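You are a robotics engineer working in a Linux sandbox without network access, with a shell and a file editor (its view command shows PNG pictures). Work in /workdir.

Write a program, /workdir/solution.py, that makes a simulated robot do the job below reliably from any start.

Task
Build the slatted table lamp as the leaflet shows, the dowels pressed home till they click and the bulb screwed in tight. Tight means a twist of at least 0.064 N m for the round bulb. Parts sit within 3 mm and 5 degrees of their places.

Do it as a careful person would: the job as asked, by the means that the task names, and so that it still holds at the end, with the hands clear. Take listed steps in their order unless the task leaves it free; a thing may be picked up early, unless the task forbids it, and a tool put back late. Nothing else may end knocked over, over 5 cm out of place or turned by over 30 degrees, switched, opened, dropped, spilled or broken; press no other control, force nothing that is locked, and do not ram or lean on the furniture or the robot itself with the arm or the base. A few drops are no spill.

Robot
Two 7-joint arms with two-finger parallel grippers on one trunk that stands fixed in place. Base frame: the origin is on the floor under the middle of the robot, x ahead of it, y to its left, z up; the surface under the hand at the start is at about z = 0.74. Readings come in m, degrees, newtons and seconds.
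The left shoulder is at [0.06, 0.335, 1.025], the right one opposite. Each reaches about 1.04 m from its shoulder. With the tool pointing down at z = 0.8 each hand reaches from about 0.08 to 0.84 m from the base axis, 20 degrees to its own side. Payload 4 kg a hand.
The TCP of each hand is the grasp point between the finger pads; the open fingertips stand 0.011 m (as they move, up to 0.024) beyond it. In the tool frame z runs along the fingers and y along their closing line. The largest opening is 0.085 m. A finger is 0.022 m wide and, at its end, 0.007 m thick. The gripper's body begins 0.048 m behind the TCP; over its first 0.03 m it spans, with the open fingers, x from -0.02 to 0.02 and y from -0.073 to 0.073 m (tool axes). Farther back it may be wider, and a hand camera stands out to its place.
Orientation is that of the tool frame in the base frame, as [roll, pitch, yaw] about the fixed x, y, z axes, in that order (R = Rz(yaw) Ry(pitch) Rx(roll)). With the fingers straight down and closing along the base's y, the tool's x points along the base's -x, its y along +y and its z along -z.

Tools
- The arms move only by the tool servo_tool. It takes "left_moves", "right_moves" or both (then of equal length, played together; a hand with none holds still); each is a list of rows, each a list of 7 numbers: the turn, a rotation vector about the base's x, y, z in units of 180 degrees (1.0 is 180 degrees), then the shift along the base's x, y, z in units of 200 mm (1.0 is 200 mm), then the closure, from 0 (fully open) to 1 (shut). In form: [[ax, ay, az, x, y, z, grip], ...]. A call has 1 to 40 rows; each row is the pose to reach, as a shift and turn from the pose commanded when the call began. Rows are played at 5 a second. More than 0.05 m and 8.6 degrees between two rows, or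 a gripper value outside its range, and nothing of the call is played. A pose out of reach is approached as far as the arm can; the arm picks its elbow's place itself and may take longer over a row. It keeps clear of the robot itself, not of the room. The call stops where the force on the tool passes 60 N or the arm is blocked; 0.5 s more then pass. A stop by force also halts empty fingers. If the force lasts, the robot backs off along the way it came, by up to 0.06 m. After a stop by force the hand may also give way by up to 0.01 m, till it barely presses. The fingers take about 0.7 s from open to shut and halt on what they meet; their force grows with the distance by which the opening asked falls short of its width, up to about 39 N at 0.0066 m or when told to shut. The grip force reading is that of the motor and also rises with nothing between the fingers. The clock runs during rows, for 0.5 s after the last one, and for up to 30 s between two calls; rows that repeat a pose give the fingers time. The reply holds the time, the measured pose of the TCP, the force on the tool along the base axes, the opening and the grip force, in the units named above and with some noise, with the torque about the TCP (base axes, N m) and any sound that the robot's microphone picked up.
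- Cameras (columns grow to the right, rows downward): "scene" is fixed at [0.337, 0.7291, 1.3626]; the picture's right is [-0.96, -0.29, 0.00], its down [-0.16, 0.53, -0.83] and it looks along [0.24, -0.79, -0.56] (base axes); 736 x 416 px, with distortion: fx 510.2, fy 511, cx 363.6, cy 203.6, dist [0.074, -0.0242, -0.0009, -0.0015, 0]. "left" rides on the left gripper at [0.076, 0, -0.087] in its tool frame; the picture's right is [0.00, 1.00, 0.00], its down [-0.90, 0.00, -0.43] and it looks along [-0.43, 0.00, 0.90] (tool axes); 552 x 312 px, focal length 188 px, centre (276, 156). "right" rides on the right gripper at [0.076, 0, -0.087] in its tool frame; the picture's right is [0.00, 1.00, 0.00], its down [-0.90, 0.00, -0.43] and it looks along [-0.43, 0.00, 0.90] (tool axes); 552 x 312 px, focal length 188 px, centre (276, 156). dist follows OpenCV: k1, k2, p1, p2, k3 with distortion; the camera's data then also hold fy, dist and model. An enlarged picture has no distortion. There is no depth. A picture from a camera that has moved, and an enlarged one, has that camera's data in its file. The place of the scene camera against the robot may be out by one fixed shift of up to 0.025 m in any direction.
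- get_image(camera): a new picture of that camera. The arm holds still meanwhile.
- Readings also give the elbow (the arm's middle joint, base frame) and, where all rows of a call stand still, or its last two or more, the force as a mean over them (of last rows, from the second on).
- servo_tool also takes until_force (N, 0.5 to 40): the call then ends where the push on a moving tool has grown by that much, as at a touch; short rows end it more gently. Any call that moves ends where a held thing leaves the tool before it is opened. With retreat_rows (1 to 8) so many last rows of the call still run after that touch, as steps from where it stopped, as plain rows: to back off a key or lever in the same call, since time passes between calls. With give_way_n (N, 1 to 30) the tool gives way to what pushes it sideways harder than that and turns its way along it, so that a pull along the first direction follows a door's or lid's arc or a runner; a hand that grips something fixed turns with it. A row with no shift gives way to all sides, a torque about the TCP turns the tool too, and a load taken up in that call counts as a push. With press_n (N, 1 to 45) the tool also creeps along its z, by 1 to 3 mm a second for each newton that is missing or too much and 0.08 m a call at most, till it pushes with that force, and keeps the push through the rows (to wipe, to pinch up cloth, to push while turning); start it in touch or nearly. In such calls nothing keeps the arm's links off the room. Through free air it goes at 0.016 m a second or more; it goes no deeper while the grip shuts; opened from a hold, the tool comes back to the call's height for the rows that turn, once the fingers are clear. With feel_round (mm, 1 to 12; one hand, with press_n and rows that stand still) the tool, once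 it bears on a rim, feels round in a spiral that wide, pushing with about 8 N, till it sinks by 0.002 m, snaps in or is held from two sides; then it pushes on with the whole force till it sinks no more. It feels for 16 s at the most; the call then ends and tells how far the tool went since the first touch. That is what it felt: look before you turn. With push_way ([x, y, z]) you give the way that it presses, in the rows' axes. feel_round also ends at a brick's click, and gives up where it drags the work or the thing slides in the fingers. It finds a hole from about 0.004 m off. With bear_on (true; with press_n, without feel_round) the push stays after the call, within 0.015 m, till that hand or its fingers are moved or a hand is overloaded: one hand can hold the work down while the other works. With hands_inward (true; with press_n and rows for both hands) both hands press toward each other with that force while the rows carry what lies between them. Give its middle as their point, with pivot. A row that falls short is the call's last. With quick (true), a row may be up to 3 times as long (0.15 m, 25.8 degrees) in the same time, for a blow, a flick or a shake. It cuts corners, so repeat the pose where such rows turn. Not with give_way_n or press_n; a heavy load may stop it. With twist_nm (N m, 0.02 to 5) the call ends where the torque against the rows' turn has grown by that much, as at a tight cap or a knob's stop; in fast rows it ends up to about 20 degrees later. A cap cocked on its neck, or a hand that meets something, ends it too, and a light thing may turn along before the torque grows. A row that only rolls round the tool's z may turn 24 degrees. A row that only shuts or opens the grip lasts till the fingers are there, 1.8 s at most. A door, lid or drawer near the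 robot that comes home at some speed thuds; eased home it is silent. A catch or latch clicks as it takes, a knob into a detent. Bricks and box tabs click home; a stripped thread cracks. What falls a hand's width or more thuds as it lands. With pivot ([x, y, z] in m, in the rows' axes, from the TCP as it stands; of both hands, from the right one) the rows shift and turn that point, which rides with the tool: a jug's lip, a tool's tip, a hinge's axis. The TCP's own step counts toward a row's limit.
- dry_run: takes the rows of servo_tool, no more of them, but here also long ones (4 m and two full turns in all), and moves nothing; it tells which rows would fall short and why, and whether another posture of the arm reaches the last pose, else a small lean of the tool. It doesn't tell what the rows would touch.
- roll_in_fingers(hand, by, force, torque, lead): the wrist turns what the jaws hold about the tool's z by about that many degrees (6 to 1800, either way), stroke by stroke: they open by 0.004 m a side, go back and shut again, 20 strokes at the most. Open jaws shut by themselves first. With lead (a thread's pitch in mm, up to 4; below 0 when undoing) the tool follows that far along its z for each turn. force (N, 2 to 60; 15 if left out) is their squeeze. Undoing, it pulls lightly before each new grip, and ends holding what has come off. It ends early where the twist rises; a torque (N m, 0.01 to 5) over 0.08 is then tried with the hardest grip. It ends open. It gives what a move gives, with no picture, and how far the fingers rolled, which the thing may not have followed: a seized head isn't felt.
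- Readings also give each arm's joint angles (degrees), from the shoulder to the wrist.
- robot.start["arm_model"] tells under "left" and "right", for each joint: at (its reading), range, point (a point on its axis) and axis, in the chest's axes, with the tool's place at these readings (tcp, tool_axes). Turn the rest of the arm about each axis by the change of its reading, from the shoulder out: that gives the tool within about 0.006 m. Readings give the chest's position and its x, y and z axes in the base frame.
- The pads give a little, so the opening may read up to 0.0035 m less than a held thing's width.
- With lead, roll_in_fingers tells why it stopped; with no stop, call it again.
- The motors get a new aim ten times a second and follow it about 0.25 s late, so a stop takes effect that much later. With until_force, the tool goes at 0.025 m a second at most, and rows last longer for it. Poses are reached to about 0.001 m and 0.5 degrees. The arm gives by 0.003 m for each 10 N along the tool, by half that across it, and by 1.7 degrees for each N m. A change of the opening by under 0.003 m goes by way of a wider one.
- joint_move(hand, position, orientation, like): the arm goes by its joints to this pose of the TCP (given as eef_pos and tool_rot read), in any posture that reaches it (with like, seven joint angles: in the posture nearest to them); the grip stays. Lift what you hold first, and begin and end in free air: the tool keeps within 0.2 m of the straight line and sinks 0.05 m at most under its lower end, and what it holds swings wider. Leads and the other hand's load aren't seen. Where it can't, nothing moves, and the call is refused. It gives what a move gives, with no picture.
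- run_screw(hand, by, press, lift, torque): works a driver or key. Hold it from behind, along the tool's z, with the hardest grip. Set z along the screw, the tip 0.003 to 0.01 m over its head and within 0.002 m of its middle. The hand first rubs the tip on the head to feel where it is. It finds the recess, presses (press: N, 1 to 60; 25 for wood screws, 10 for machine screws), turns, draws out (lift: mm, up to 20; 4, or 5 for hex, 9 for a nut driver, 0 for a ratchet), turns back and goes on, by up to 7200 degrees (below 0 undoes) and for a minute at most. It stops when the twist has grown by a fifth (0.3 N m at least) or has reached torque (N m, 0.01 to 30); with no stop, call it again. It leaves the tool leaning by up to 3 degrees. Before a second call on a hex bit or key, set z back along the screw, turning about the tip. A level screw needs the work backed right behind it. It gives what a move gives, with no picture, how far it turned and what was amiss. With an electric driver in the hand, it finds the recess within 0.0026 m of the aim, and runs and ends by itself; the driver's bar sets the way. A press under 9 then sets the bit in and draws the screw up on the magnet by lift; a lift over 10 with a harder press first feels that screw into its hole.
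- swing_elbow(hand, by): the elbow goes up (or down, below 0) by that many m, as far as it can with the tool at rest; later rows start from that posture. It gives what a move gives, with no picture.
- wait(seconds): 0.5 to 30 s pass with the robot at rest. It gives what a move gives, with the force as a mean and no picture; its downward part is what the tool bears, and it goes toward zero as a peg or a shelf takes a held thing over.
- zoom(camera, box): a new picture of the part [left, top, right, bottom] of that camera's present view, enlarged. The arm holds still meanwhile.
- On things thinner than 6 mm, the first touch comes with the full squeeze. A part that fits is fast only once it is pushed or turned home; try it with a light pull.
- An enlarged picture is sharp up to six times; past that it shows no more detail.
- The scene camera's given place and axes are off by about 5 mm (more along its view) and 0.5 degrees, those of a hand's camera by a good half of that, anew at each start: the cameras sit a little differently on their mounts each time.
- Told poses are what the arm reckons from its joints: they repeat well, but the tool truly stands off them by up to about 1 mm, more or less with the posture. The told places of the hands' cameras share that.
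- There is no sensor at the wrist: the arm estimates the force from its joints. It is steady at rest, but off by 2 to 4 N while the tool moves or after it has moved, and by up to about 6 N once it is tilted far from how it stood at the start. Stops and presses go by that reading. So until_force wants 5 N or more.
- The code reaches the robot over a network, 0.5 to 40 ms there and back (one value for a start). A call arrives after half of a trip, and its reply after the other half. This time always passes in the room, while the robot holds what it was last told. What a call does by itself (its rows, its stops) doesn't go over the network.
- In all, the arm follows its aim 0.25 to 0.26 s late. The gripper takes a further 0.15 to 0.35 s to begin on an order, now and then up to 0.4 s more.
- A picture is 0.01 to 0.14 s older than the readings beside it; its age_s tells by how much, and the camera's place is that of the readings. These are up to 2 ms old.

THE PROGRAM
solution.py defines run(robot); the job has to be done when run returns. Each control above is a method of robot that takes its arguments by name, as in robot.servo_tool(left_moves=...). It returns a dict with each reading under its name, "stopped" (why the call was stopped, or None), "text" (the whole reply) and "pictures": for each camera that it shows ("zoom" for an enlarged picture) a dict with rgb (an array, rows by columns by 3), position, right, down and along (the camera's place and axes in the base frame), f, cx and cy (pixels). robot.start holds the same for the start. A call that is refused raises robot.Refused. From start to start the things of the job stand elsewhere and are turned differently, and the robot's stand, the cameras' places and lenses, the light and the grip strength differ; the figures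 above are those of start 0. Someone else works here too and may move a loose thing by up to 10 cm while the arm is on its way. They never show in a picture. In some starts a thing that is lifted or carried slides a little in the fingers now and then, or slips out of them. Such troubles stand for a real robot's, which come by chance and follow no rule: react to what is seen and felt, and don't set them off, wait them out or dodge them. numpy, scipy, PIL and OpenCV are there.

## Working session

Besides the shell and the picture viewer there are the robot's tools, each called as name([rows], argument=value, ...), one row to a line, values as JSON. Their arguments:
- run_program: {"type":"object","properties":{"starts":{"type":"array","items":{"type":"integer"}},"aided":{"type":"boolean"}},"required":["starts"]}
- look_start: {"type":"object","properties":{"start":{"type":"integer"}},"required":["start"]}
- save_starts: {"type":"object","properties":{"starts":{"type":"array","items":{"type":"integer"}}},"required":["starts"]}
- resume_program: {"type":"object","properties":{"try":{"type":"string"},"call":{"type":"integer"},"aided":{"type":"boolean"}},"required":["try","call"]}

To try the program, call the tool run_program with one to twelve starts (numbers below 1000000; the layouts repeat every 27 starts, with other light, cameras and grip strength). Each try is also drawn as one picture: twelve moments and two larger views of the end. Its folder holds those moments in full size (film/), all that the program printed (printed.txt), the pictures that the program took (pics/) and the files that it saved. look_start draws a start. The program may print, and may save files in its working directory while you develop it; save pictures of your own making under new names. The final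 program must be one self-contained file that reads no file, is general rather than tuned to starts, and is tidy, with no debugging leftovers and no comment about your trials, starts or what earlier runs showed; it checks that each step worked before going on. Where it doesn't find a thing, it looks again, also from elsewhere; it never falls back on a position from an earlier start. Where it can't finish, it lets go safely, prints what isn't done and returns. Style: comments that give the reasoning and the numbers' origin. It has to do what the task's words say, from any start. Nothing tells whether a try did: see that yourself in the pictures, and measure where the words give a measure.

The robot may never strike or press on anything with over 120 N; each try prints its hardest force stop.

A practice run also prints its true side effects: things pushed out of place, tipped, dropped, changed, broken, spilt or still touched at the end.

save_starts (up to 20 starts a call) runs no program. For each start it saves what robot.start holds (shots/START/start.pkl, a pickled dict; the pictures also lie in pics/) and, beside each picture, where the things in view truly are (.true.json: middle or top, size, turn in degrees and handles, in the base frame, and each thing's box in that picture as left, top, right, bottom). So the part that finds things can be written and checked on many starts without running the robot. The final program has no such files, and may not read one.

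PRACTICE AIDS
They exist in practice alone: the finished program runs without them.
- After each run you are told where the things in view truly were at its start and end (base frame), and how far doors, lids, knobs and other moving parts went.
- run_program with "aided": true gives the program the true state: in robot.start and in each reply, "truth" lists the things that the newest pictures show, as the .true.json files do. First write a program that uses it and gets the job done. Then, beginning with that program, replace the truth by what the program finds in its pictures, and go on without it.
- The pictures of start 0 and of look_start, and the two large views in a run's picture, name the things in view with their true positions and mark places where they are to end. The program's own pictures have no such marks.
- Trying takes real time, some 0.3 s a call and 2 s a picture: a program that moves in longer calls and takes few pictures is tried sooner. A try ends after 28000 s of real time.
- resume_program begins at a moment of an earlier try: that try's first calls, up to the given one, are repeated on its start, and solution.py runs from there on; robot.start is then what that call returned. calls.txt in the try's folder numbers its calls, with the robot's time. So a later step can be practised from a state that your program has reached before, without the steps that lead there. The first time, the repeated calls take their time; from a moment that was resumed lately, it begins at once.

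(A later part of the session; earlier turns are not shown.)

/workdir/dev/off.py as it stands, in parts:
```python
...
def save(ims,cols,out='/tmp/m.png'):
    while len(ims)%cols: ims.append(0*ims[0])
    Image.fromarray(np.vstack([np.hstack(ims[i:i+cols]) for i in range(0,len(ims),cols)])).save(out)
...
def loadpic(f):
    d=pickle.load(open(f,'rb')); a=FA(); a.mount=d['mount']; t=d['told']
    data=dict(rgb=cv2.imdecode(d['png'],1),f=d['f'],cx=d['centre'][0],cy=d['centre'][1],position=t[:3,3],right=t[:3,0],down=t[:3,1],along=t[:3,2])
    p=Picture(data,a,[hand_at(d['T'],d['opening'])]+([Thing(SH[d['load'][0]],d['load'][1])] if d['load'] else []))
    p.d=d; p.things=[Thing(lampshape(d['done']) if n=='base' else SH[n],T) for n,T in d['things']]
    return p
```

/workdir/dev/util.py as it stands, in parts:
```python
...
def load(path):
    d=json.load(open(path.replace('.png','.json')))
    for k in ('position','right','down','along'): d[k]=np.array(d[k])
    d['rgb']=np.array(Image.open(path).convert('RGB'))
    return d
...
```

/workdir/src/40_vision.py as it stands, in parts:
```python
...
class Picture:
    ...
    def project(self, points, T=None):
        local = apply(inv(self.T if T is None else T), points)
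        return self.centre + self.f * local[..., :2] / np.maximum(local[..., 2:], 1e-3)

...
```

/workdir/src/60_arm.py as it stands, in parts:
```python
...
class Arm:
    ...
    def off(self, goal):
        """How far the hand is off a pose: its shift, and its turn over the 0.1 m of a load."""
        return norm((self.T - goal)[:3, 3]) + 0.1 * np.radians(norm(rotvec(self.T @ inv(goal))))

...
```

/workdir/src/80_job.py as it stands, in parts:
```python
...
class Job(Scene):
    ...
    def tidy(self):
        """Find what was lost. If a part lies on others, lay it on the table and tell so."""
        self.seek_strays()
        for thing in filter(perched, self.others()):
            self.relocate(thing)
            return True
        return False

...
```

run_program(starts=[5,61,3,60,55,62,54,56,63,65,66,67], aided=true)

```text
start 5: the program ran to its end; ended at 926 s after 397 calls; force stops 0; side effects: none; picture: runs/013_start5/film.png
truly, at the start (base frame, m): lamp base middle [0.648, -0.108, 0.768], turned 48.0 degrees; tube shade middle [0.43, 0.046, 0.792], turned -66.0 degrees; long slat middle [0.692, 0.106, 0.751], turned -55.0 degrees; long slat middle [0.531, 0.271, 0.751], turned -97.0 degrees; short slat middle [0.444, -0.135, 0.751], turned -110.0 degrees; short slat middle [0.504, -0.275, 0.751], turned 91.0 degrees; long slat middle [0.333, 0.165, 0.751], turned -109.0 degrees; long slat middle [0.831, 0.309, 0.751], turned 107.0 degrees; short slat middle [0.423, -0.463, 0.751], turned 101.0 degrees; short slat middle [0.601, -0.407, 0.751], turned 85.0 degrees; lamp frame middle [0.765, -0.45, 0.749], turned 175.0 degrees; beech dowel middle [0.77, 0.28, 0.811], turned 180.0 degrees; beech dowel middle [0.77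, 0.24, 0.811], turned 180.0 degrees; beech dowel middle [0.77, 0.2, 0.811], turned 180.0 degrees; beech dowel middle [0.77, 0.16, 0.811], turned 180.0 degrees; round bulb middle [0.604, 0.246, 0.776], turned 14.0 degrees
truly, at the end (base frame, m): lamp base middle [0.542, -0.019, 0.768], turned 45.0 degrees; tube shade middle [0.43, 0.046, 0.792], turned -66.0 degrees; long slat middle [0.692, 0.106, 0.751], turned -55.0 degrees; long slat middle [0.531, 0.271, 0.751], turned -97.0 degrees; short slat middle [0.379, -0.176, 0.751], turned -129.0 degrees; short slat middle [0.504, -0.275, 0.751], turned 91.0 degrees; long slat middle [0.333, 0.165, 0.751], turned -109.0 degrees; long slat middle [0.831, 0.309, 0.751], turned 107.0 degrees; short slat middle [0.423, -0.463, 0.751], turned 101.0 degrees; short slat middle [0.601, -0.407, 0.751], turned 85.0 degrees; lamp frame middle [0.765, -0.45, 0.749], turned 175.0 degrees; beech dowel middle [0.556, 0.06, 0.815], turned 150.0 degrees; beech dowel middle [0.621, -0.005, 0.815], turned 150.0 degrees; beech dowel middle [0.463, -0.033, 0.815], turned 135.0 degrees; beech dowel middle [0.528, -0.098, 0.815], turned 135.0 degrees; round bulb middle [0.419, 0.246, 0.758], turned 156.0 degrees
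Trying again: the short slat slipped out of the fingers.
Trying again: the bulb slipped out of the fingers.
Trying again: the bulb lies otherwise than planned for.
Trying again: the bulb did not come down to the table.
Trying again: the bulb did not come down to the table.
Trying again: the bulb did not come down to the table.
Trying again: the bulb did not come down to the table.
Trying again: the bulb did not come down to the table.
Trying again: the bulb did not come down to the table.
Trying again: the bulb did not come down to the table.
Stopped, because a step kept failing. Not fitted: bulb, tube shade, long slat, long slat, short slat, short slat, long slat, long slat, short slat, short slat, frame.
calls 397 pics 108 t 926 real 1230 cpu 45

start 61: the program ran to its end; ended at 323 s after 147 calls; force stops 0; side effects: none; picture: runs/013_start61/film.png
truly, at the start (base frame, m): lamp base middle [0.526, -0.106, 0.768], turned 26.0 degrees; tube shade middle [0.587, 0.06, 0.792], turned 87.0 degrees; long slat middle [0.455, 0.081, 0.751], turned 132.0 degrees; long slat middle [0.559, 0.237, 0.751], turned -85.0 degrees; short slat middle [0.646, -0.309, 0.751], turned -78.0 degrees; short slat middle [0.586, -0.461, 0.751], turned -96.0 degrees; long slat middle [0.665, 0.24, 0.751], turned -88.0 degrees; long slat middle [0.726, -0.043, 0.751], turned -105.0 degrees; short slat middle [0.744, -0.206, 0.751], turned 89.0 degrees; short slat middle [0.436, -0.475, 0.751], turned -153.0 degrees; lamp frame middle [0.765, -0.431, 0.749], turned -90.0 degrees; beech dowel middle [0.77, 0.28, 0.811], turned 180.0 degrees; beech dowel middle [0.77, 0.24, 0.811], turned 180.0 degrees; beech dowel middle [0.77, 0.2, 0.811], turned 180.0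 degrees; beech dowel middle [0.77, 0.16, 0.811], turned 180.0 degrees; round bulb middle [0.692, 0.091, 0.776], turned -68.0 degrees
truly, at the end (base frame, m): lamp base middle [0.48, -0.101, 0.768], turned 0.0 degrees; tube shade middle [0.587, 0.06, 0.792], turned 87.0 degrees; long slat middle [0.455, 0.081, 0.751], turned 132.0 degrees; long slat middle [0.559, 0.237, 0.751], turned -85.0 degrees; short slat middle [0.646, -0.309, 0.751], turned -78.0 degrees; short slat middle [0.586, -0.461, 0.751], turned -96.0 degrees; long slat middle [0.665, 0.24, 0.751], turned -88.0 degrees; long slat middle [0.726, -0.043, 0.751], turned -105.0 degrees; short slat middle [0.744, -0.206, 0.751], turned 89.0 degrees; short slat middle [0.436, -0.475, 0.751], turned -153.0 degrees; lamp frame middle [0.765, -0.431, 0.749], turned -90.0 degrees; beech dowel middle [0.652, 0.148, 0.754], turned 3.0 degrees; beech dowel middle [0.415, -0.055, 0.815], turned 134.0 degrees; beech dowel middle [0.414, -0.146, 0.815], turned 119.0 degrees; beech dowel middle [0.666, 0.141, 0.745], turned -99.0 degrees; round bulb middle [0.692, 0.091, 0.776], turned -68.0 degrees
Trying again: the dowel slipped out of the fingers.
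Trying again: the dowel slipped out of the fingers.
Stopped, because there is no way to grip the dowel. Not fitted: dowel, dowel, bulb, tube shade, long slat, long slat, short slat, short slat, long slat, long slat, short slat, short slat, frame.
calls 147 pics 41 t 323 real 436 cpu 27

start 3: the program ran to its end; ended at 758 s after 355 calls; force stops 0; side effects: none; picture: runs/013_start3/film.png
truly, at the start (base frame, m): lamp base middle [0.6, 0.05, 0.768], turned -90.0 degrees; tube shade middle [0.398, 0.027, 0.792], turned 18.0 degrees; long slat middle [0.395, 0.167, 0.751], turned 79.0 degrees; long slat middle [0.491, 0.363, 0.751], turned 22.0 degrees; short slat middle [0.744, 0.093, 0.751], turned -160.0 degrees; short slat middle [0.48, -0.142, 0.751], turned 167.0 degrees; long slat middle [0.608, 0.261, 0.751], turned -86.0 degrees; long slat middle [0.708, 0.335, 0.751], turned 92.0 degrees; short slat middle [0.526, -0.246, 0.751], turned -7.0 degrees; short slat middle [0.647, -0.381, 0.751], turned -91.0 degrees; lamp frame middle [0.7, -0.135, 0.749], turned 1.0 degrees; beech dowel middle [0.77, 0.43, 0.811], turned 180.0 degrees; beech dowel middle [0.77, 0.39, 0.811], turned 180.0 degrees; beech dowel middle [0.77, 0.35, 0.811], turned 180.0 degrees; beech dowel middle [0.77, 0.31, 0.811], turned 180.0 degrees; round bulb middle [0.478, 0.047, 0.776], turned -121.0 degrees
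truly, at the end (base frame, m): lamp base middle [0.54, 0.02, 0.768], turned -120.0 degrees; tube shade middle [0.398, 0.027, 0.792], turned 18.0 degrees; long slat middle [0.394, 0.167, 0.751], turned 78.0 degrees; long slat middle [0.491, 0.363, 0.751], turned 22.0 degrees; short slat middle [0.744, 0.093, 0.751], turned -160.0 degrees; short slat middle [0.48, -0.142, 0.751], turned 167.0 degrees; long slat middle [0.608, 0.261, 0.751], turned -86.0 degrees; long slat middle [0.708, 0.335, 0.751], turned 92.0 degrees; short slat middle [0.526, -0.246, 0.751], turned -7.0 degrees; short slat middle [0.647, -0.381, 0.751], turned -91.0 degrees; lamp frame middle [0.7, -0.135, 0.749], turned 1.0 degrees; beech dowel middle [0.468, -0.014, 0.815], turned 143.0 degrees; beech dowel middle [0.614, 0.053, 0.815], turned 136.0 degrees; beech dowel middle [0.534, 0.1, 0.815], turned 135.0 degrees; beech dowel middle [0.383, -0.345, 0.745], turned 120.0 degrees; round bulb middle [0.417, 0.125, 0.758], turned 170.0 degrees
Trying again: the bulb slipped out of the fingers.
Trying again: the dowel slipped out of the fingers.
Trying again: the dowel lies otherwise than planned for.
Trying again: the dowel lies otherwise than planned for.
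Trying again: the dowel lies otherwise than planned for.
Trying again: the dowel is not where it was.
Trying again: the fingers missed the dowel.
Trying again: the dowel lies otherwise than planned for.
Trying again: the fingers missed the dowel.
Trying again: something has been moved.
Trying again: the fingers missed the dowel.
Trying again: the dowel lies otherwise than planned for.
Trying again: the dowel slipped out of the fingers.
Trying again: the fingers missed the dowel.
Trying again: the fingers missed the dowel.
Stopped, because a step kept failing. Not fitted: dowel, bulb, tube shade, long slat, long slat, short slat, short slat, long slat, long slat, short slat, short slat, frame.
calls 355 pics 103 t 758 real 973 cpu 68

start 60: the program ran to its end; ended at 528 s after 259 calls; force stops 0; side effects: none; picture: runs/013_start60/film.png
truly, at the start (base frame, m): lamp base middle [0.6, -0.1, 0.768], turned -90.0 degrees; tube shade middle [0.734, -0.09, 0.792], turned 124.0 degrees; long slat middle [0.476, 0.195, 0.751], turned -60.0 degrees; long slat middle [0.695, 0.099, 0.751], turned 88.0 degrees; short slat middle [0.401, -0.181, 0.751], turned 154.0 degrees; short slat middle [0.695, -0.345, 0.751], turned -7.0 degrees; long slat middle [0.422, -0.044, 0.751], turned -74.0 degrees; long slat middle [0.66, 0.281, 0.751], turned -103.0 degrees; short slat middle [0.415, -0.307, 0.751], turned -108.0 degrees; short slat middle [0.605, -0.526, 0.751], turned 152.0 degrees; lamp frame middle [0.873, -0.419, 0.749], turned -52.0 degrees; beech dowel middle [0.77, 0.28, 0.811], turned 180.0 degrees; beech dowel middle [0.77, 0.24, 0.811], turned 180.0 degrees; beech dowel middle [0.77, 0.2, 0.811], turned 180.0 degrees; beech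 dowel middle [0.77, 0.16, 0.811], turned 180.0 degrees; round bulb middle [0.594, 0.079, 0.776], turned -141.0 degrees
truly, at the end (base frame, m): lamp base middle [0.48, -0.02, 0.768], turned -90.0 degrees; tube shade middle [0.734, -0.09, 0.792], turned 124.0 degrees; long slat middle [0.476, 0.195, 0.751], turned -60.0 degrees; long slat middle [0.695, 0.099, 0.751], turned 88.0 degrees; short slat middle [0.401, -0.181, 0.751], turned 154.0 degrees; short slat middle [0.695, -0.345, 0.751], turned -7.0 degrees; long slat middle [0.48, 0.401, 0.751], turned -30.0 degrees; long slat middle [0.66, 0.281, 0.751], turned -103.0 degrees; short slat middle [0.415, -0.307, 0.751], turned -108.0 degrees; short slat middle [0.605, -0.526, 0.751], turned 152.0 degrees; lamp frame middle [0.873, -0.419, 0.749], turned -52.0 degrees; beech dowel middle [0.525, -0.267, 0.745], turned -60.0 degrees; beech dowel middle [0.435, -0.086, 0.815], turned 135.0 degrees; beech dowel middle [0.632, 0.186, 0.757], turned 152.0 degrees; beech dowel middle [0.526, -0.085, 0.815], turned 136.0 degrees; round bulb middle [0.594, 0.079, 0.776], turned -141.0 degrees
Trying again: the dowel slipped out of the fingers.
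Trying again: the dowel slipped out of the fingers.
Trying again: the fingers missed the dowel.
Trying again: the dowel lies otherwise than planned for.
Trying again: the fingers missed the dowel.
Trying again: something has been moved.
Trying again: the fingers missed the dowel.
Trying again: something has been moved.
Stopped, because a step kept failing. Not fitted: dowel, dowel, bulb, tube shade, long slat, long slat, short slat, short slat, long slat, long slat, short slat, short slat, frame.
calls 259 pics 74 t 528 real 701 cpu 35

start 55: the program ran to its end; ended at 449 s after 199 calls; force stops 0; side effects: none; picture: runs/013_start55/film.png
truly, at the start (base frame, m): lamp base middle [0.573, -0.072, 0.768], turned -6.0 degrees; tube shade middle [0.766, -0.157, 0.792], turned -164.0 degrees; long slat middle [0.577, 0.037, 0.751], turned -3.0 degrees; long slat middle [0.585, 0.177, 0.751], turned -93.0 degrees; short slat middle [0.362, -0.222, 0.751], turned 93.0 degrees; short slat middle [0.515, -0.355, 0.751], turned -30.0 degrees; long slat middle [0.67, 0.179, 0.751], turned -90.0 degrees; long slat middle [0.332, 0.118, 0.751], turned -123.0 degrees; short slat middle [0.537, -0.534, 0.751], turned 28.0 degrees; short slat middle [0.498, -0.204, 0.751], turned -6.0 degrees; lamp frame middle [0.733, -0.451, 0.749], turned -97.0 degrees; beech dowel middle [0.77, 0.23, 0.811], turned -180.0 degrees; beech dowel middle [0.77, 0.19, 0.811], turned -180.0 degrees; beech dowel middle [0.77, 0.15, 0.811], turned -180.0 degrees; beech dowel middle [0.77, 0.11, 0.811], turned -180.0 degrees; round bulb middle [0.741, 0.284, 0.776], turned 172.0 degrees
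truly, at the end (base frame, m): lamp base middle [0.5, -0.021, 0.768], turned 1.0 degrees; tube shade middle [0.766, -0.157, 0.792], turned -164.0 degrees; long slat middle [0.459, 0.319, 0.751], turned -1.0 degrees; long slat middle [0.585, 0.177, 0.751], turned -93.0 degrees; short slat middle [0.362, -0.222, 0.751], turned 93.0 degrees; short slat middle [0.515, -0.355, 0.751], turned -30.0 degrees; long slat middle [0.67, 0.179, 0.751], turned -90.0 degrees; long slat middle [0.332, 0.118, 0.751], turned -123.0 degrees; short slat middle [0.537, -0.534, 0.751], turned 28.0 degrees; short slat middle [0.498, -0.204, 0.751], turned -6.0 degrees; lamp frame middle [0.733, -0.451, 0.749], turned -97.0 degrees; beech dowel middle [0.66, 0.232, 0.767], turned 87.0 degrees; beech dowel middle [0.434, 0.024, 0.815], turned 135.0 degrees; beech dowel middle [0.435, -0.068, 0.815], turned 135.0 degrees; beech dowel middle [0.623, 0.11, 0.767], turned -90.0 degrees; round bulb middle [0.741, 0.284, 0.776], turned 172.0 degrees
Trying again: the long slat slipped out of the fingers.
Trying again: the dowel slipped out of the fingers.
Trying again: the dowel slipped out of the fingers.
Stopped, because there is no way to grip the dowel. Not fitted: dowel, dowel, bulb, tube shade, long slat, long slat, short slat, short slat, long slat, long slat, short slat, short slat, frame.
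calls 199 pics 63 t 449 real 610 cpu 44

start 62: the program ran to its end; ended at 725 s after 326 calls; force stops 0; side effects: none; picture: runs/013_start62/film.png
truly, at the start (base frame, m): lamp base middle [0.623, -0.073, 0.768], turned 86.0 degrees; tube shade middle [0.419, 0.016, 0.792], turned -31.0 degrees; long slat middle [0.775, 0.358, 0.751], turned -178.0 degrees; long slat middle [0.62, 0.224, 0.751], turned -87.0 degrees; short slat middle [0.525, -0.239, 0.751], turned 161.0 degrees; short slat middle [0.434, -0.06, 0.751], turned 6.0 degrees; long slat middle [0.446, 0.11, 0.751], turned -172.0 degrees; long slat middle [0.709, 0.204, 0.751], turned -75.0 degrees; short slat middle [0.405, -0.35, 0.751], turned -175.0 degrees; short slat middle [0.552, -0.51, 0.751], turned 64.0 degrees; lamp frame middle [0.783, -0.451, 0.749], turned 10.0 degrees; beech dowel middle [0.77, 0.28, 0.811], turned 180.0 degrees; beech dowel middle [0.77, 0.24, 0.811], turned 180.0 degrees; beech dowel middle [0.77, 0.2, 0.811], turned 180.0 degrees; beech dowel middle [0.77, 0.16, 0.811], turned 180.0 degrees; round bulb middle [0.768, -0.201, 0.776], turned -143.0 degrees
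truly, at the end (base frame, m): lamp base middle [0.56, -0.021, 0.768], turned 105.0 degrees; tube shade middle [0.419, 0.016, 0.792], turned -31.0 degrees; long slat middle [0.775, 0.358, 0.751], turned -178.0 degrees; long slat middle [0.62, 0.224, 0.751], turned -87.0 degrees; short slat middle [0.525, -0.239, 0.751], turned 161.0 degrees; short slat middle [0.38, -0.141, 0.751], turned 60.0 degrees; long slat middle [0.446, 0.11, 0.751], turned -172.0 degrees; long slat middle [0.709, 0.204, 0.751], turned -75.0 degrees; short slat middle [0.405, -0.35, 0.751], turned -175.0 degrees; short slat middle [0.552, -0.51, 0.751], turned 64.0 degrees; lamp frame middle [0.783, -0.451, 0.749], turned 10.0 degrees; beech dowel middle [0.77, 0.283, 0.811], turned -180.0 degrees; beech dowel middle [0.736, 0.308, 0.769], turned -133.0 degrees; beech dowel middle [0.622, -0.072, 0.815], turned 151.0 degrees; beech dowel middle [0.638, 0.054, 0.745], turned 41.0 degrees; round bulb middle [0.768, -0.201, 0.776], turned -143.0 degrees
Trying again: the short slat slipped out of the fingers.
Trying again: the dowel lies otherwise than planned for.
Trying again: the dowel slipped out of the fingers.
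Trying again: the dowel lies otherwise than planned for.
Trying again: the dowel slipped out of the fingers.
Trying again: the dowel lies otherwise than planned for.
Trying again: the dowel is not where it was.
Trying again: the dowel is not where it was.
Trying again: the dowel is not where it was.
Trying again: the dowel is not where it was.
Trying again: the dowel is not where it was.
Trying again: the dowel is not where it was.
Trying again: the dowel is not where it was.
Trying again: the dowel is not where it was.
Stopped, because a step kept failing. Not fitted: dowel, dowel, dowel, bulb, tube shade, long slat, long slat, short slat, short slat, long slat, long slat, short slat, short slat, frame.
calls 326 pics 117 t 725 real 931 cpu 97

start 54: the program ran to its end; ended at 398 s after 176 calls; force stops 0; side effects: none; picture: runs/013_start54/film.png
truly, at the start (base frame, m): lamp base middle [0.7, -0.104, 0.768], turned 177.0 degrees; tube shade middle [0.639, 0.061, 0.792], turned 121.0 degrees; long slat middle [0.372, 0.142, 0.751], turned -164.0 degrees; long slat middle [0.561, 0.247, 0.751], turned -60.0 degrees; short slat middle [0.348, -0.256, 0.751], turned 94.0 degrees; short slat middle [0.549, -0.208, 0.751], turned -91.0 degrees; long slat middle [0.405, -0.027, 0.751], turned -40.0 degrees; long slat middle [0.683, 0.197, 0.751], turned 103.0 degrees; short slat middle [0.474, -0.238, 0.751], turned 114.0 degrees; short slat middle [0.42, -0.38, 0.751], turned 166.0 degrees; lamp frame middle [0.721, -0.312, 0.749], turned 91.0 degrees; beech dowel middle [0.77, 0.33, 0.811], turned -180.0 degrees; beech dowel middle [0.77, 0.29, 0.811], turned -180.0 degrees; beech dowel middle [0.77, 0.25, 0.811], turned -180.0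 degrees; beech dowel middle [0.77, 0.21, 0.811], turned -180.0 degrees; round bulb middle [0.731, 0.05, 0.776], turned -82.0 degrees
truly, at the end (base frame, m): 
Trying again: the long slat slipped out of the fingers.
Trying again: the dowel slipped out of the fingers.
Trying again: the dowel slipped out of the fingers.
Stopped, because there is no way to grip the dowel. Not fitted: dowel, dowel, dowel, bulb, tube shade, long slat, long slat, short slat, short slat, long slat, long slat, short slat, short slat, frame.
calls 176 pics 50 t 398 real 528 cpu 40

start 56: the program ran to its end; ended at 393 s after 180 calls; force stops 0; side effects: none; picture: runs/013_start56/film.png
truly, at the start (base frame, m): lamp base middle [0.45, 0.009, 0.768], turned 79.0 degrees; tube shade middle [0.556, 0.2, 0.792], turned 75.0 degrees; long slat middle [0.405, 0.378, 0.751], turned 98.0 degrees; long slat middle [0.532, 0.37, 0.751], turned -105.0 degrees; short slat middle [0.555, -0.161, 0.751], turned -5.0 degrees; short slat middle [0.626, -0.008, 0.751], turned 2.0 degrees; long slat middle [0.618, 0.298, 0.751], turned -91.0 degrees; long slat middle [0.687, 0.362, 0.751], turned -83.0 degrees; short slat middle [0.397, -0.186, 0.751], turned 67.0 degrees; short slat middle [0.726, -0.363, 0.751], turned -80.0 degrees; lamp frame middle [0.742, -0.159, 0.749], turned -97.0 degrees; beech dowel middle [0.77, 0.43, 0.811], turned 180.0 degrees; beech dowel middle [0.77, 0.39, 0.811], turned 180.0 degrees; beech dowel middle [0.77, 0.35, 0.811], turned 180.0 degrees; beech dowel middle [0.77, 0.31, 0.811], turned 180.0 degrees; round bulb middle [0.68, 0.062, 0.776], turned 29.0 degrees
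truly, at the end (base frame, m): lamp base middle [0.45, 0.009, 0.768], turned 79.0 degrees; tube shade middle [0.556, 0.2, 0.792], turned 75.0 degrees; long slat middle [0.405, 0.378, 0.751], turned 98.0 degrees; long slat middle [0.532, 0.37, 0.751], turned -105.0 degrees; short slat middle [0.555, -0.161, 0.751], turned -5.0 degrees; short slat middle [0.626, -0.008, 0.751], turned 2.0 degrees; long slat middle [0.618, 0.298, 0.751], turned -91.0 degrees; long slat middle [0.687, 0.362, 0.751], turned -83.0 degrees; short slat middle [0.397, -0.186, 0.751], turned 67.0 degrees; short slat middle [0.726, -0.363, 0.751], turned -80.0 degrees; lamp frame middle [0.742, -0.159, 0.749], turned -97.0 degrees; beech dowel middle [0.77, 0.43, 0.811], turned 180.0 degrees; beech dowel middle [0.577, 0.391, 0.761], turned -97.0 degrees; beech dowel middle [0.483, -0.064, 0.815], turned 124.0 degrees; beech dowel middle [0.693, 0.266, 0.758], turned 89.0 degrees; round bulb middle [0.68, 0.062, 0.776], turned 29.0 degrees
Trying again: the dowel slipped out of the fingers.
Trying again: the dowel could not be pushed.
Trying again: the dowel could not be pushed.
Trying again: the dowel could not be pushed.
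Trying again: the dowel could not be pushed.
Trying again: the dowel is not where it was.
Trying again: the dowel could not be pushed.
Trying again: the dowel is not where it was.
Trying again: the dowel slipped out of the fingers.
Stopped, because there is no way to grip the dowel. Not fitted: dowel, dowel, dowel, bulb, tube shade, long slat, long slat, short slat, short slat, long slat, long slat, short slat, short slat, frame.
calls 180 pics 60 t 393 real 540 cpu 58

start 63: the program ran to its end; ended at 344 s after 157 calls; force stops 0; side effects: none; picture: runs/013_start63/film.png
truly, at the start (base frame, m): lamp base middle [0.64, -0.019, 0.768], turned -175.0 degrees; tube shade middle [0.421, 0.014, 0.792], turned -75.0 degrees; long slat middle [0.446, 0.204, 0.751], turned 76.0 degrees; long slat middle [0.549, 0.272, 0.751], turned -123.0 degrees; short slat middle [0.573, -0.188, 0.751], turned -8.0 degrees; short slat middle [0.34, -0.118, 0.751], turned -94.0 degrees; long slat middle [0.684, 0.303, 0.751], turned -113.0 degrees; long slat middle [0.771, -0.033, 0.751], turned -94.0 degrees; short slat middle [0.497, -0.507, 0.751], turned 82.0 degrees; short slat middle [0.507, -0.328, 0.751], turned -124.0 degrees; lamp frame middle [0.72, -0.238, 0.749], turned 93.0 degrees; beech dowel middle [0.77, 0.33, 0.811], turned 180.0 degrees; beech dowel middle [0.77, 0.29, 0.811], turned 180.0 degrees; beech dowel middle [0.77, 0.25, 0.811], turned 180.0 degrees; beech dowel middle [0.77, 0.21, 0.811], turned 180.0 degrees; round bulb middle [0.612, 0.134, 0.776], turned -3.0 degrees
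truly, at the end (base frame, m): lamp base middle [0.559, 0.0, 0.768], turned -120.0 degrees; tube shade middle [0.421, 0.014, 0.792], turned -75.0 degrees; long slat middle [0.446, 0.204, 0.751], turned 76.0 degrees; long slat middle [0.549, 0.272, 0.751], turned -123.0 degrees; short slat middle [0.573, -0.188, 0.751], turned -8.0 degrees; short slat middle [0.34, -0.118, 0.751], turned -94.0 degrees; long slat middle [0.684, 0.303, 0.751], turned -113.0 degrees; long slat middle [0.771, -0.033, 0.751], turned -94.0 degrees; short slat middle [0.497, -0.507, 0.751], turned 82.0 degrees; short slat middle [0.507, -0.328, 0.751], turned -124.0 degrees; lamp frame middle [0.72, -0.238, 0.749], turned 93.0 degrees; beech dowel middle [0.665, 0.33, 0.805], turned 171.0 degrees; beech dowel middle [0.631, 0.034, 0.815], turned 150.0 degrees; regulator bonnet middle [0.63, 0.535, 0.777], turned 180.0 degrees; regulator knob middle [0.63, 0.45, 0.752], turned 180.0 degrees; quick coupler middle [0.725, 0.515, 0.778], turned 180.0 degrees
Trying again: the dowel slipped out of the fingers.
Stopped, because there is no way to grip the dowel. Not fitted: dowel, bulb, tube shade, long slat, long slat, short slat, short slat, long slat, long slat, short slat, short slat, frame.
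calls 157 pics 47 t 344 real 504 cpu 38

start 65: the program ran to its end; ended at 1419 s after 682 calls; force stops 0; side effects: sl slat2b was dropped, not set down; sl shade was dropped, not set down; sl slat0b was dropped, not set down; picture: runs/013_start65/film.png
truly, at the start (base frame, m): lamp base middle [0.513, -0.177, 0.768], turned 86.0 degrees; tube shade middle [0.71, -0.125, 0.792], turned -14.0 degrees; long slat middle [0.639, 0.076, 0.751], turned -83.0 degrees; long slat middle [0.45, -0.015, 0.751], turned -176.0 degrees; short slat middle [0.722, -0.215, 0.751], turned -161.0 degrees; short slat middle [0.538, -0.604, 0.751], turned -10.0 degrees; long slat middle [0.368, 0.13, 0.751], turned 142.0 degrees; long slat middle [0.717, 0.138, 0.751], turned -96.0 degrees; short slat middle [0.544, -0.51, 0.751], turned -22.0 degrees; short slat middle [0.367, -0.233, 0.751], turned -117.0 degrees; lamp frame middle [0.735, -0.44, 0.749], turned -92.0 degrees; beech dowel middle [0.77, 0.23, 0.811], turned 180.0 degrees; beech dowel middle [0.77, 0.19, 0.811], turned 180.0 degrees; beech dowel middle [0.77, 0.15, 0.811], turned 180.0 degrees; beech dowel middle [0.77, 0.11, 0.811], turned 180.0 degrees; round bulb middle [0.628, -0.115, 0.776], turned -163.0 degrees
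truly, at the end (base frame, m): lamp base middle [0.5, -0.081, 0.768], turned 104.0 degrees; tube shade middle [0.499, -0.081, 0.818], turned 9.0 degrees; long slat middle [0.544, -0.069, 0.777], turned -76.0 degrees; long slat middle [0.544, -0.07, 0.822], turned 104.0 degrees; short slat middle [0.516, -0.145, 0.799], turned -166.0 degrees; short slat middle [0.538, -0.604, 0.751], turned -10.0 degrees; long slat middle [0.455, -0.092, 0.777], turned 104.0 degrees; long slat middle [0.456, -0.092, 0.822], turned -75.0 degrees; short slat middle [0.484, -0.017, 0.799], turned 14.0 degrees; short slat middle [0.519, -0.117, 0.8], turned -163.0 degrees; lamp frame middle [0.735, -0.44, 0.749], turned -92.0 degrees; beech dowel middle [0.44, -0.028, 0.815], turned 134.0 degrees; beech dowel middle [0.528, -0.006, 0.815], turned 135.0 degrees; beech dowel middle [0.472, -0.156, 0.815], turned 119.0 degrees; beech dowel middle [0.56, -0.134, 0.815], turned 135.0 degrees; round bulb middle [0.5, -0.081, 0.811], turned 21.0 degrees
Trying again: the long slat slipped out of the fingers.
Trying again: the tube shade slipped out of the fingers.
Trying again: the short slat slipped out of the fingers.
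Trying again: the long slat slipped out of the fingers.
Trying again: the long slat slipped out of the fingers.
Stopped, because a step kept failing. Not fitted: short slat, short slat, frame.
calls 682 pics 144 t 1419 real 1779 cpu 65

start 66: the program ran to its end; ended at 602 s after 304 calls; force stops 0; side effects: none; picture: runs/013_start66/film.png
truly, at the start (base frame, m): lamp base middle [0.598, 0.06, 0.768], turned 5.0 degrees; tube shade middle [0.417, 0.101, 0.792], turned 100.0 degrees; long slat middle [0.521, 0.282, 0.751], turned -87.0 degrees; long slat middle [0.611, 0.276, 0.751], turned 116.0 degrees; short slat middle [0.466, -0.155, 0.751], turned 30.0 degrees; short slat middle [0.608, -0.171, 0.751], turned 166.0 degrees; long slat middle [0.41, 0.224, 0.751], turned 52.0 degrees; long slat middle [0.709, 0.313, 0.751], turned -77.0 degrees; short slat middle [0.44, -0.321, 0.751], turned 39.0 degrees; short slat middle [0.585, -0.346, 0.751], turned -142.0 degrees; lamp frame middle [0.785, -0.383, 0.749], turned 18.0 degrees; beech dowel middle [0.77, 0.33, 0.811], turned -180.0 degrees; beech dowel middle [0.77, 0.29, 0.811], turned -180.0 degrees; beech dowel middle [0.77, 0.25, 0.811], turned -180.0 degrees; beech dowel middle [0.77, 0.21, 0.811], turned -180.0 degrees; round bulb middle [0.768, 0.065, 0.776], turned -19.0 degrees
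truly, at the end (base frame, m): lamp base middle [0.56, 0.02, 0.768], turned 0.0 degrees; tube shade middle [0.417, 0.101, 0.792], turned 100.0 degrees; long slat middle [0.521, 0.282, 0.751], turned -87.0 degrees; long slat middle [0.611, 0.275, 0.751], turned 116.0 degrees; short slat middle [0.466, -0.155, 0.751], turned 30.0 degrees; short slat middle [0.608, -0.171, 0.751], turned 166.0 degrees; long slat middle [0.41, 0.224, 0.751], turned 52.0 degrees; long slat middle [0.709, 0.313, 0.751], turned -77.0 degrees; short slat middle [0.44, -0.321, 0.751], turned 39.0 degrees; short slat middle [0.585, -0.346, 0.751], turned -142.0 degrees; lamp frame middle [0.785, -0.383, 0.749], turned 18.0 degrees; beech dowel middle [0.717, 0.451, 0.745], turned -134.0 degrees; beech dowel middle [0.494, 0.065, 0.815], turned 149.0 degrees; beech dowel middle [0.377, 0.374, 0.745], turned -119.0 degrees; round bulb middle [0.768, 0.065, 0.776], turned -19.0 degrees; regulator bonnet middle [0.63, 0.535, 0.777], turned 180.0 degrees
Trying again: the dowel slipped out of the fingers.
Trying again: the dowel slipped out of the fingers.
Trying again: the fingers missed the dowel.
Trying again: something has been moved.
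Trying again: the dowel slipped out of the fingers.
Stopped, because a step kept failing. Not fitted: dowel, dowel, bulb, tube shade, long slat, long slat, short slat, short slat, long slat, long slat, short slat, short slat, frame.
calls 304 pics 89 t 602 real 804 cpu 43

start 67: the program ran to its end; ended at 533 s after 219 calls; force stops 0; side effects: none; picture: runs/013_start67/film.png
truly, at the start (base frame, m): lamp base middle [0.448, -0.051, 0.768], turned -14.0 degrees; tube shade middle [0.616, 0.108, 0.792], turned -36.0 degrees; long slat middle [0.646, 0.251, 0.751], turned -85.0 degrees; long slat middle [0.482, 0.376, 0.751], turned 154.0 degrees; short slat middle [0.5, -0.241, 0.751], turned 52.0 degrees; short slat middle [0.753, -0.384, 0.751], turned 106.0 degrees; long slat middle [0.463, 0.201, 0.751], turned 108.0 degrees; long slat middle [0.708, -0.012, 0.751], turned -105.0 degrees; short slat middle [0.629, -0.38, 0.751], turned -2.0 degrees; short slat middle [0.622, -0.12, 0.751], turned 104.0 degrees; lamp frame middle [0.737, -0.21, 0.749], turned 84.0 degrees; beech dowel middle [0.77, 0.33, 0.811], turned 180.0 degrees; beech dowel middle [0.77, 0.29, 0.811], turned 180.0 degrees; beech dowel middle [0.77, 0.25, 0.811], turned 180.0 degrees; beech dowel middle [0.77, 0.21, 0.811], turned 180.0 degrees; round bulb middle [0.616, 0.39, 0.776], turned 122.0 degrees
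truly, at the end (base frame, m): lamp base middle [0.448, -0.051, 0.768], turned -14.0 degrees; tube shade middle [0.616, 0.108, 0.792], turned -36.0 degrees; long slat middle [0.646, 0.251, 0.751], turned -85.0 degrees; long slat middle [0.482, 0.376, 0.751], turned 154.0 degrees; short slat middle [0.5, -0.241, 0.751], turned 52.0 degrees; short slat middle [0.753, -0.384, 0.751], turned 106.0 degrees; long slat middle [0.463, 0.201, 0.751], turned 108.0 degrees; long slat middle [0.708, -0.012, 0.751], turned -105.0 degrees; short slat middle [0.629, -0.38, 0.751], turned -2.0 degrees; short slat middle [0.622, -0.12, 0.751], turned 104.0 degrees; lamp frame middle [0.737, -0.21, 0.749], turned 84.0 degrees; beech dowel middle [0.608, 0.334, 0.745], turned 104.0 degrees; beech dowel middle [0.395, 0.008, 0.815], turned 136.0 degrees; beech dowel middle [0.373, -0.081, 0.815], turned 121.0 degrees; beech dowel middle [0.653, 0.233, 0.767], turned 84.0 degrees; round bulb middle [0.616, 0.39, 0.776], turned 122.0 degrees
Trying again: the dowel slipped out of the fingers.
Trying again: the dowel slipped out of the fingers.
Trying again: the dowel is not where it was.
Stopped, because there is no way to grip the dowel. Not fitted: dowel, dowel, bulb, tube shade, long slat, long slat, short slat, short slat, long slat, long slat, short slat, short slat, frame.
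calls 219 pics 75 t 533 real 759 cpu 90
```

```bash
cd /workdir
awk '$1>=0' runs/013_start60/log.txt | grep -A200 "INJECTED DROP dowel" | sed -e 's/  */ /g' | grep -v "TEXT" | awk 'NR>0' > /tmp/l.txt; grep -n "INJECTED\|!!\|> pick\|DISC.*dowel\|PERCH" /tmp/l.txt | cut -c1-150 | head -30
```

```text
1: 111 266.4 INJECTED DROP dowel
3: 114 272.2 !! Trouble the dowel slipped out of the fingers
10: 118 277.1 DISC 1 wanted 1 pics 0.5s: dowel[626 188 745]
13: 118 277.1 > pick left dowel at [770.7 238.5 811. ] grip [ 0.6 2.2 123.9] lean 10/10 yaw -15/-59 spare 14
61: 143 320.4 > pick left dowel at [770.6 278.6 811. ] grip [ 0.6 2.2 123.9] lean 10/10 yaw -15/-45 spare 14
73: 154 340.1 INJECTED DROP dowel
75: 157 345.8 !! Trouble the dowel slipped out of the fingers
82: 161 351.7 DISC 1 wanted 1 pics 0.3s: dowel[569 130 745]
86: 161 351.7 > pick right dowel at [568.9 129.5 745. ] grip [-23.6 0. 88. ] lean 0/0 yaw 56/30 spare 14
98: 172 378.0 !! Trouble the fingers missed the dowel
106: 174 381.4 > pick right dowel at [568.7 130.3 745. ] grip [-23.6 0. 88. ] lean 0/0 yaw 56/30 spare 14
109: 177 382.7 !! Trouble the dowel lies otherwise than planned for
115: 178 384.1 > pick right dowel at [573.5 126.9 745. ] grip [-23.6 0. 88. ] lean 0/0 yaw 56/30 spare 14
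139: 195 417.1 > pick right dowel at [ 580. -220. 745.] grip [-23.6 0. 111. ] lean 0/0 yaw 30/30 spare 14
150: 206 434.8 !! Trouble the fingers missed the dowel
157: 208 438.2 > pick right dowel at [ 580.4 -219.1 745. ] grip [-23.6 0. 111. ] lean 0/0 yaw 30/30 spare 14
159: 209 438.2 DISC 1 wanted 1 pics 0.4s: dowel[ 585 -225 745]
160: 209 438.2 !! Trouble something has been moved
167: 210 440.0 > pick right dowel at [ 584.8 -225. 745. ] grip [-23.6 0. 111. ] lean 0/0 yaw 29/30 spare 14
191: 227 470.4 > pick right dowel at [ 580. -220. 745.] grip [-23.6 0. 111. ] lean 0/0 yaw 30/30 spare 14
215: 243 501.0 > pick right dowel at [ 580. -220. 745.] grip [-23.6 0. 111. ] lean 0/0 yaw 30/30 spare 14
225: 253 517.5 !! Trouble the fingers missed the dowel
232: 255 521.0 > pick right dowel at [ 580.3 -220.6 745. ] grip [-23.6 0. 111. ] lean 0/0 yaw 29/30 spare 14
234: 256 521.0 DISC 1 wanted 1 pics 0.3s: dowel[ 524 -265 745]
235: 256 521.0 !! Trouble something has been moved
```

```bash
cd /workdir; sed -n 86,138p /tmp/l.txt | cut -c1-165; ls runs/013_start60/p01[6-9]*.pkl | xargs -n1 basename | tr '\n' ' '
```

```text
 161 351.7 > pick right dowel at [568.9 129.5 745. ] grip [-23.6 0. 88. ] lean 0/0 yaw 56/30 spare 14
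 162 356.5 . l19 [ 400.2 520.1 1030.4] [-180. -0. -0.] F [-0.8 -2.7 0.5] w16.7 j1 -28 j2 12 j7 30 
 163 362.8 . r29 [581.4 148.7 924.1] [179. -4. 56.] F [ 1. -0.8 0. ] w41.5 j1 38 j2 64 j7 7 
 165 364.4 . r3 [581.5 148.7 924.2] [179. -4. 56.] F [ 0.9 -0.5 0. ] w23.5 j1 38 j2 64 j7 7 
 166 364.4 FIT measure dowel share 1.00 n 74 moved [-0.3 0.4 0. ] [-0. 0. 0.1] err [-0.4 -0.1 0. ] tilt 90.0/90
 167 369.8 . r24u6 [581.3 149.2 818.5] [180. -0. 56.] F [ 0.4 -1.2 0.2] w23.5 j1 38 j2 71 j7 7 
 168 369.8 FIT measure dowel share 1.00 n 76 moved [0.1 0.3 0. ] [ 0. 0. -0.1] err [-0.3 0.3 0. ] tilt 90.0/90
 169 372.9 . r12u6 [581.9 149.1 767.8] [-180. 0. 56.] F [ 1.1 -0.6 0. ] w23.5 j1 37 j2 75 j7 7 
 170 374.0 . r3 [581.3 149.6 769.3] [-180. 0. 56.] F [ 0.8 -1.2 -0.1] w23.5 j1 38 j2 75 j7 7 
 171 375.9 . r3 [581.9 150.5 773.5] [-180. -0. 56.] F [ 1.2 -0.9 5.2] w0.0 j1 38 j2 74 j7 7 
 171 375.9 off [0.6 0.9 4.2] [ 0.2 -0.2 -0. ]
 172 378.0 . r3 [581.9 150.5 773.7] [-180. -0. 56.] F [ 0.9 -1.7 -0.1] w24.1 j1 38 j2 74 j7 7 
 172 378.0 !! Trouble the fingers missed the dowel
 172 378.0 > recover
 173 379.3 . r4 [581.2 149.7 789.2] [-180. -0. 56.] F [ 1.5 -0.5 -0.6] w24.1 j1 38 j2 73 j7 7 
 173 379.3 off [-0.7 -0.7 -4.5] [ 0. 0. -0.]
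 174 381.4 . r8 [581.3 149.6 926.2] [179. -4. 56.] F [ 0.5 -0.4 -0.7] w24.1 j1 38 j2 63 j7 8 
 174 381.4 > bring dowel
 174 381.4 > seek_strays
 174 381.4 > relocate dowel[569. 130. 745.]
 174 381.4 > pick right dowel at [568.7 130.3 745. ] grip [-23.6 0. 88. ] lean 0/0 yaw 56/30 spare 14
 176 382.7 . r3 [581.4 149.5 926. ] [179. -4. 56.] F [ 0.4 -0.6 -1.1] w24.1 j1 38 j2 63 j7 8 
 177 382.7 FIT measure dowel share 1.00 n 74 moved [ 4.8 -3.4 0. ] [ 0. 0. -0.6] err [-0.5 -0.1 0. ] tilt 90.0/90
 177 382.7 !! Trouble the dowel lies otherwise than planned for
 177 382.7 > recover
 178 384.1 . r4 [580. 148.2 945.8] [179. -4. 56.] F [ 1.8 -1.1 -1.2] w24.1 j1 38 j2 63 j7 8 
 178 384.1 > bring dowel
 178 384.1 > seek_strays
 178 384.1 > relocate dowel[574. 127. 745.]
 178 384.1 > pick right dowel at [573.5 126.9 745. ] grip [-23.6 0. 88. ] lean 0/0 yaw 56/30 spare 14
 179 385.6 . r4 [586.7 145.2 925.7] [179. -4. 55.] F [ 0.4 -0.8 -0.2] w24.1 j1 37 j2 63 j7 8 
 181 386.8 . r3 [586.6 145.3 925.9] [179. -4. 55.] F [ 0.4 -0.7 -0.4] w24.1 j1 37 j2 63 j7 8 
 182 386.8 FIT measure dowel share 1.00 n 74 moved [0. 0. 0.] [ 0. -0. 0.] err [-0.4 -0.1 0. ] tilt 90.0/90
 183 392.2 . r24u6 [586.8 146.5 818.6] [180. -0. 56.] F [ 1. -0.5 -0.1] w24.1 j1 38 j2 72 j7 8 
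 184 392.2 FIT measure dowel share 1.00 n 76 moved [-0.3 -0.5 0. ] [-0. -0. -0.] err [-0.7 -0.6 0. ] tilt 90.0/90
 185 395.4 . r13u6 [586.4 145.6 768.3] [-180. 0. 56.] F [-0.2 -0.2 -0.3] w24.1 j1 38 j2 75 j7 8 
 186 396.9 . r3 [586.4 145.6 768.5] [-180. 0. 56.] F [ 0.4 -0.4 -0.7] w9.5 j1 38 j2 75 j7 8 
 187 398.4 . r5 [586.5 144.9 798.4] [-180. 0. 56.] F [ 0.5 -0.1 -0.3] w9.5 j1 38 j2 74 j7 8 
 187 398.4 > put_down [ 523.7 -252.5 745. ]y-150
 188 400.5 . r8 [586.4 144.9 935.8] [179. -5. 56.] F [ 1. -2. -0.7] w9.5 j1 37 j2 62 j7 8 
 189 404.2 . r16 [ 599.6 -208.2 929. ] [180. 0. 30.] F [ 0.4 -0.8 -1.2] w9.5 j1 1 j2 41 j7 6 
 191 404.2 FIT measure_load dowel share 0.98 n 46 moved [ 0.3 -0.1 -0.1] [ 0.1 -0.1 -0.2] err [-1. -0.9 0.3] tilt 89.9/90
 191 404.2 FIT measure_load dowel share 1.00 n 46 moved [ 0.5 0.1 -2. ] [-0.6 0.9 -0.2] err [-0.8 -0.8 -1.5] tilt 88.7/90
 191 404.2 FIT measure_load dowel share 1.00 n 46 moved [ 0.5 0. -2.2] [-0.6 1. -0.2] err [-0.9 -0.8 -1.7] tilt 88.6/90
 191 404.2 FIT measure_load dowel share 0.96 n 46 moved [ 0. -0.2 -0.2] [-0.2 -1.2 -0.2] err [-1.3 -1.1 0.3] tilt 89.3/90
 192 410.8 . r29u6 [ 599.9 -208.2 798.4] [-180. -0. 30.] F [ 0.4 -1.1 -0.2] w9.5 j1 2 j2 50 j7 4 
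 193 414.3 . r15u6 [ 599.7 -208. 768.8] [180. 0. 30.] F [-0.5 -1. 3.1] w9.2 j1 2 j2 52 j7 3 
 193 414.3 > release
 194 415.6 . r3 [ 599.3 -207.9 767.1] [-180. 0. 30.] F [ 0.1 -1. 0.1] w16.0 j1 2 j2 52 j7 3 
 195 417.1 . r5 [ 599.8 -208.1 817.5] [-180. 0. 30.] F [ 0.2 -0.7 -1.3] w16.0 j1 1 j2 48 j7 3 
 195 417.1 > bring dowel
 195 417.1 > seek_strays
 195 417.1 > relocate dowel[ 580. -220. 745.]
p0161.pkl p0164.pkl p0166.pkl p0168.pkl p0175.pkl p0177.pkl p0180.pkl p0182.pkl p0184.pkl p0190.pkl p0191.pkl p0198.pkl 
```

```bash
cd /workdir; for s in 61 55 54 56 63 67 62; do echo "== $s"; grep -E "INJECTED|PERCH|DISC.*dowel|> shove|> relocate|Unfin" runs/013_start$s/log.txt | sed -e 's/  */ /g' | grep -A9 "INJECTED DROP dowel" | cut -c1-130 | head -12; done
```

```text
== 61
 68 183.2 INJECTED DROP dowel
 75 193.3 DISC 1 wanted 1 pics 0.5s: dowel[663 141 745]
 138 304.7 INJECTED DROP dowel
 145 316.4 DISC 1 wanted 1 pics 0.4s: dowel[652 148 745]
 145 316.4 > relocate dowel[652. 148. 745.]
 145 316.4 > shove dowel[652. 148. 745.]
 145 316.4 !! Unfinished there is no way to grip the dowel
== 55
 89 222.8 INJECTED DROP dowel
 104 249.7 PERCH dowel 1.9s none
 178 398.4 INJECTED DROP dowel
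 193 425.4 PERCH dowel 2.6s [662. 231.4 767.2] err [ 2. -0.6 0.2] tilt 87.5/90
 197 441.3 > relocate dowel[662. 231. 767.]
 197 441.3 > shove dowel[662. 231. 767.]
 197 441.3 !! Unfinished there is no way to grip the dowel
== 54
 108 264.3 INJECTED DROP dowel
 120 292.9 DISC 1 wanted 1 pics 0.3s: dowel[485 171 745]
 159 359.8 INJECTED DROP dowel
 174 386.6 PERCH dowel 2.4s [664.6 292.2 805.8] err [-105.4 2.2 -5.2] tilt 0.4/0
 174 386.6 > relocate dowel[665. 292. 806.]
 174 386.6 > shove dowel[665. 292. 806.]
 174 386.6 !! Unfinished there is no way to grip the dowel
== 56
 65 169.9 INJECTED DROP dowel
 80 196.5 PERCH dowel 2.3s [654. 310.1 805.1] err [ 0. -0.9 0.1] tilt 0.5/0
 80 196.5 > relocate dowel[654. 310. 805.]
 80 196.5 > shove dowel[654. 310. 805.]
 86 215.0 > relocate dowel[653. 310. 805.]
 86 215.0 > shove dowel[653. 310. 805.]
 91 223.3 > relocate dowel[653. 311. 805.]
 91 223.3 > shove dowel[653. 311. 805.]
 96 231.7 > relocate dowel[653. 311. 805.]
 96 231.7 > shove dowel[653. 311. 805.]
--
 161 345.6 INJECTED DROP dowel
== 63
 140 305.8 INJECTED DROP dowel
 155 332.8 PERCH dowel 2.4s [665.3 327.8 805.4] err [ 0.3 -2.2 0.4] tilt 0.6/0
 155 332.8 > relocate dowel[665. 328. 805.]
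 155 332.8 > shove dowel[665. 328. 805.]
 155 332.8 !! Unfinished there is no way to grip the dowel
== 67
 66 177.8 INJECTED DROP dowel
 81 205.9 PERCH dowel 2.7s none
 169 378.2 INJECTED DROP dowel
 176 389.0 DISC 4 wanted 1 pics 2.2s: dowel[607 335 745]
 178 393.6 DISC 3 wanted 2 pics 2.4s: dowel[706 12 745]
 188 422.0 PERCH bulb 2.5s none
 204 478.2 PERCH long slat 8.1s none
 204 478.2 > relocate dowel[706. 12. 745.]
 217 523.4 DISC 1 wanted 3 pics 0.8s: dowel[ 634 -651 745]
 217 523.4 > relocate dowel[607. 334. 745.]
 217 523.4 > shove dowel[607. 334. 745.]
 217 523.4 !! Unfinished there is no way to grip the dowel
== 62
 127 288.7 INJECTED DROP dowel
 134 300.1 DISC 1 wanted 1 pics 0.4s: dowel[642 51 745]
 175 362.9 INJECTED DROP dowel
 190 391.5 PERCH dowel 2.6s none
 217 465.0 DISC 2 wanted 1 pics 0.5s: dowel[771 288 811]
 225 481.3 PERCH dowel 2.5s none
 236 508.3 DISC 2 wanted 1 pics 0.5s: dowel[771 287 811]
 244 524.5 PERCH dowel 2.3s none
 255 550.9 DISC 3 wanted 1 pics 1.2s: dowel[771 287 811]
 263 570.8 PERCH dowel 2.3s none
 278 617.0 DISC 3 wanted 1 pics 1.5s: dowel[771 287 811]
 286 637.6 PERCH dowel 2.0s none
```

```bash
cd /workdir; cat > /tmp/v.py <<'E'
exec(open('/workdir/dev/off.py').read())
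ims=[]
for run in sys.argv[1:]:
  for f in sorted(glob.glob(f'/workdir/runs/{run}/perch*.pkl'))[:2]:
    d=pickle.load(open(f,'rb')); best=None
    for n in d['pics'][:3]:
        p=loadpic(f'/workdir/runs/{run}/p{n:04d}.pkl')
        ts=[t for t in p.d['truth'] if t['name']=='beech dowel' and t['centre'][2]<0.809]
        if ts:
            t=min(ts,key=lambda t:norm((t['centre']-d['spot'])[:2])); c=p.project(np.array(t['centre'])); 
            if best is None or abs(c[1]-90)<best[0]: best=(abs(c[1]-90),p,c,t)
    if not best: continue
    _,p,c,t=best; im=cv2.getRectSubPix(np.uint8(p.rgb),(150,110),tuple(map(float,c))); im=cv2.resize(im,None,fx=2.4,fy=2.4,interpolation=cv2.INTER_CUBIC)
    cv2.putText(im,f"{run[-2:]} {f[-8:-4]} z{t['centre'][2]} t{t['tilt']}",(4,16),0,0.55,(255,255,0),2); ims.append(im)
save(ims,3)
E
python3 /tmp/v.py 013_start61 013_start55 013_start54 013_start56 013_start63 013_start67 013_start62 013_start66
```

```text
(no output)
```

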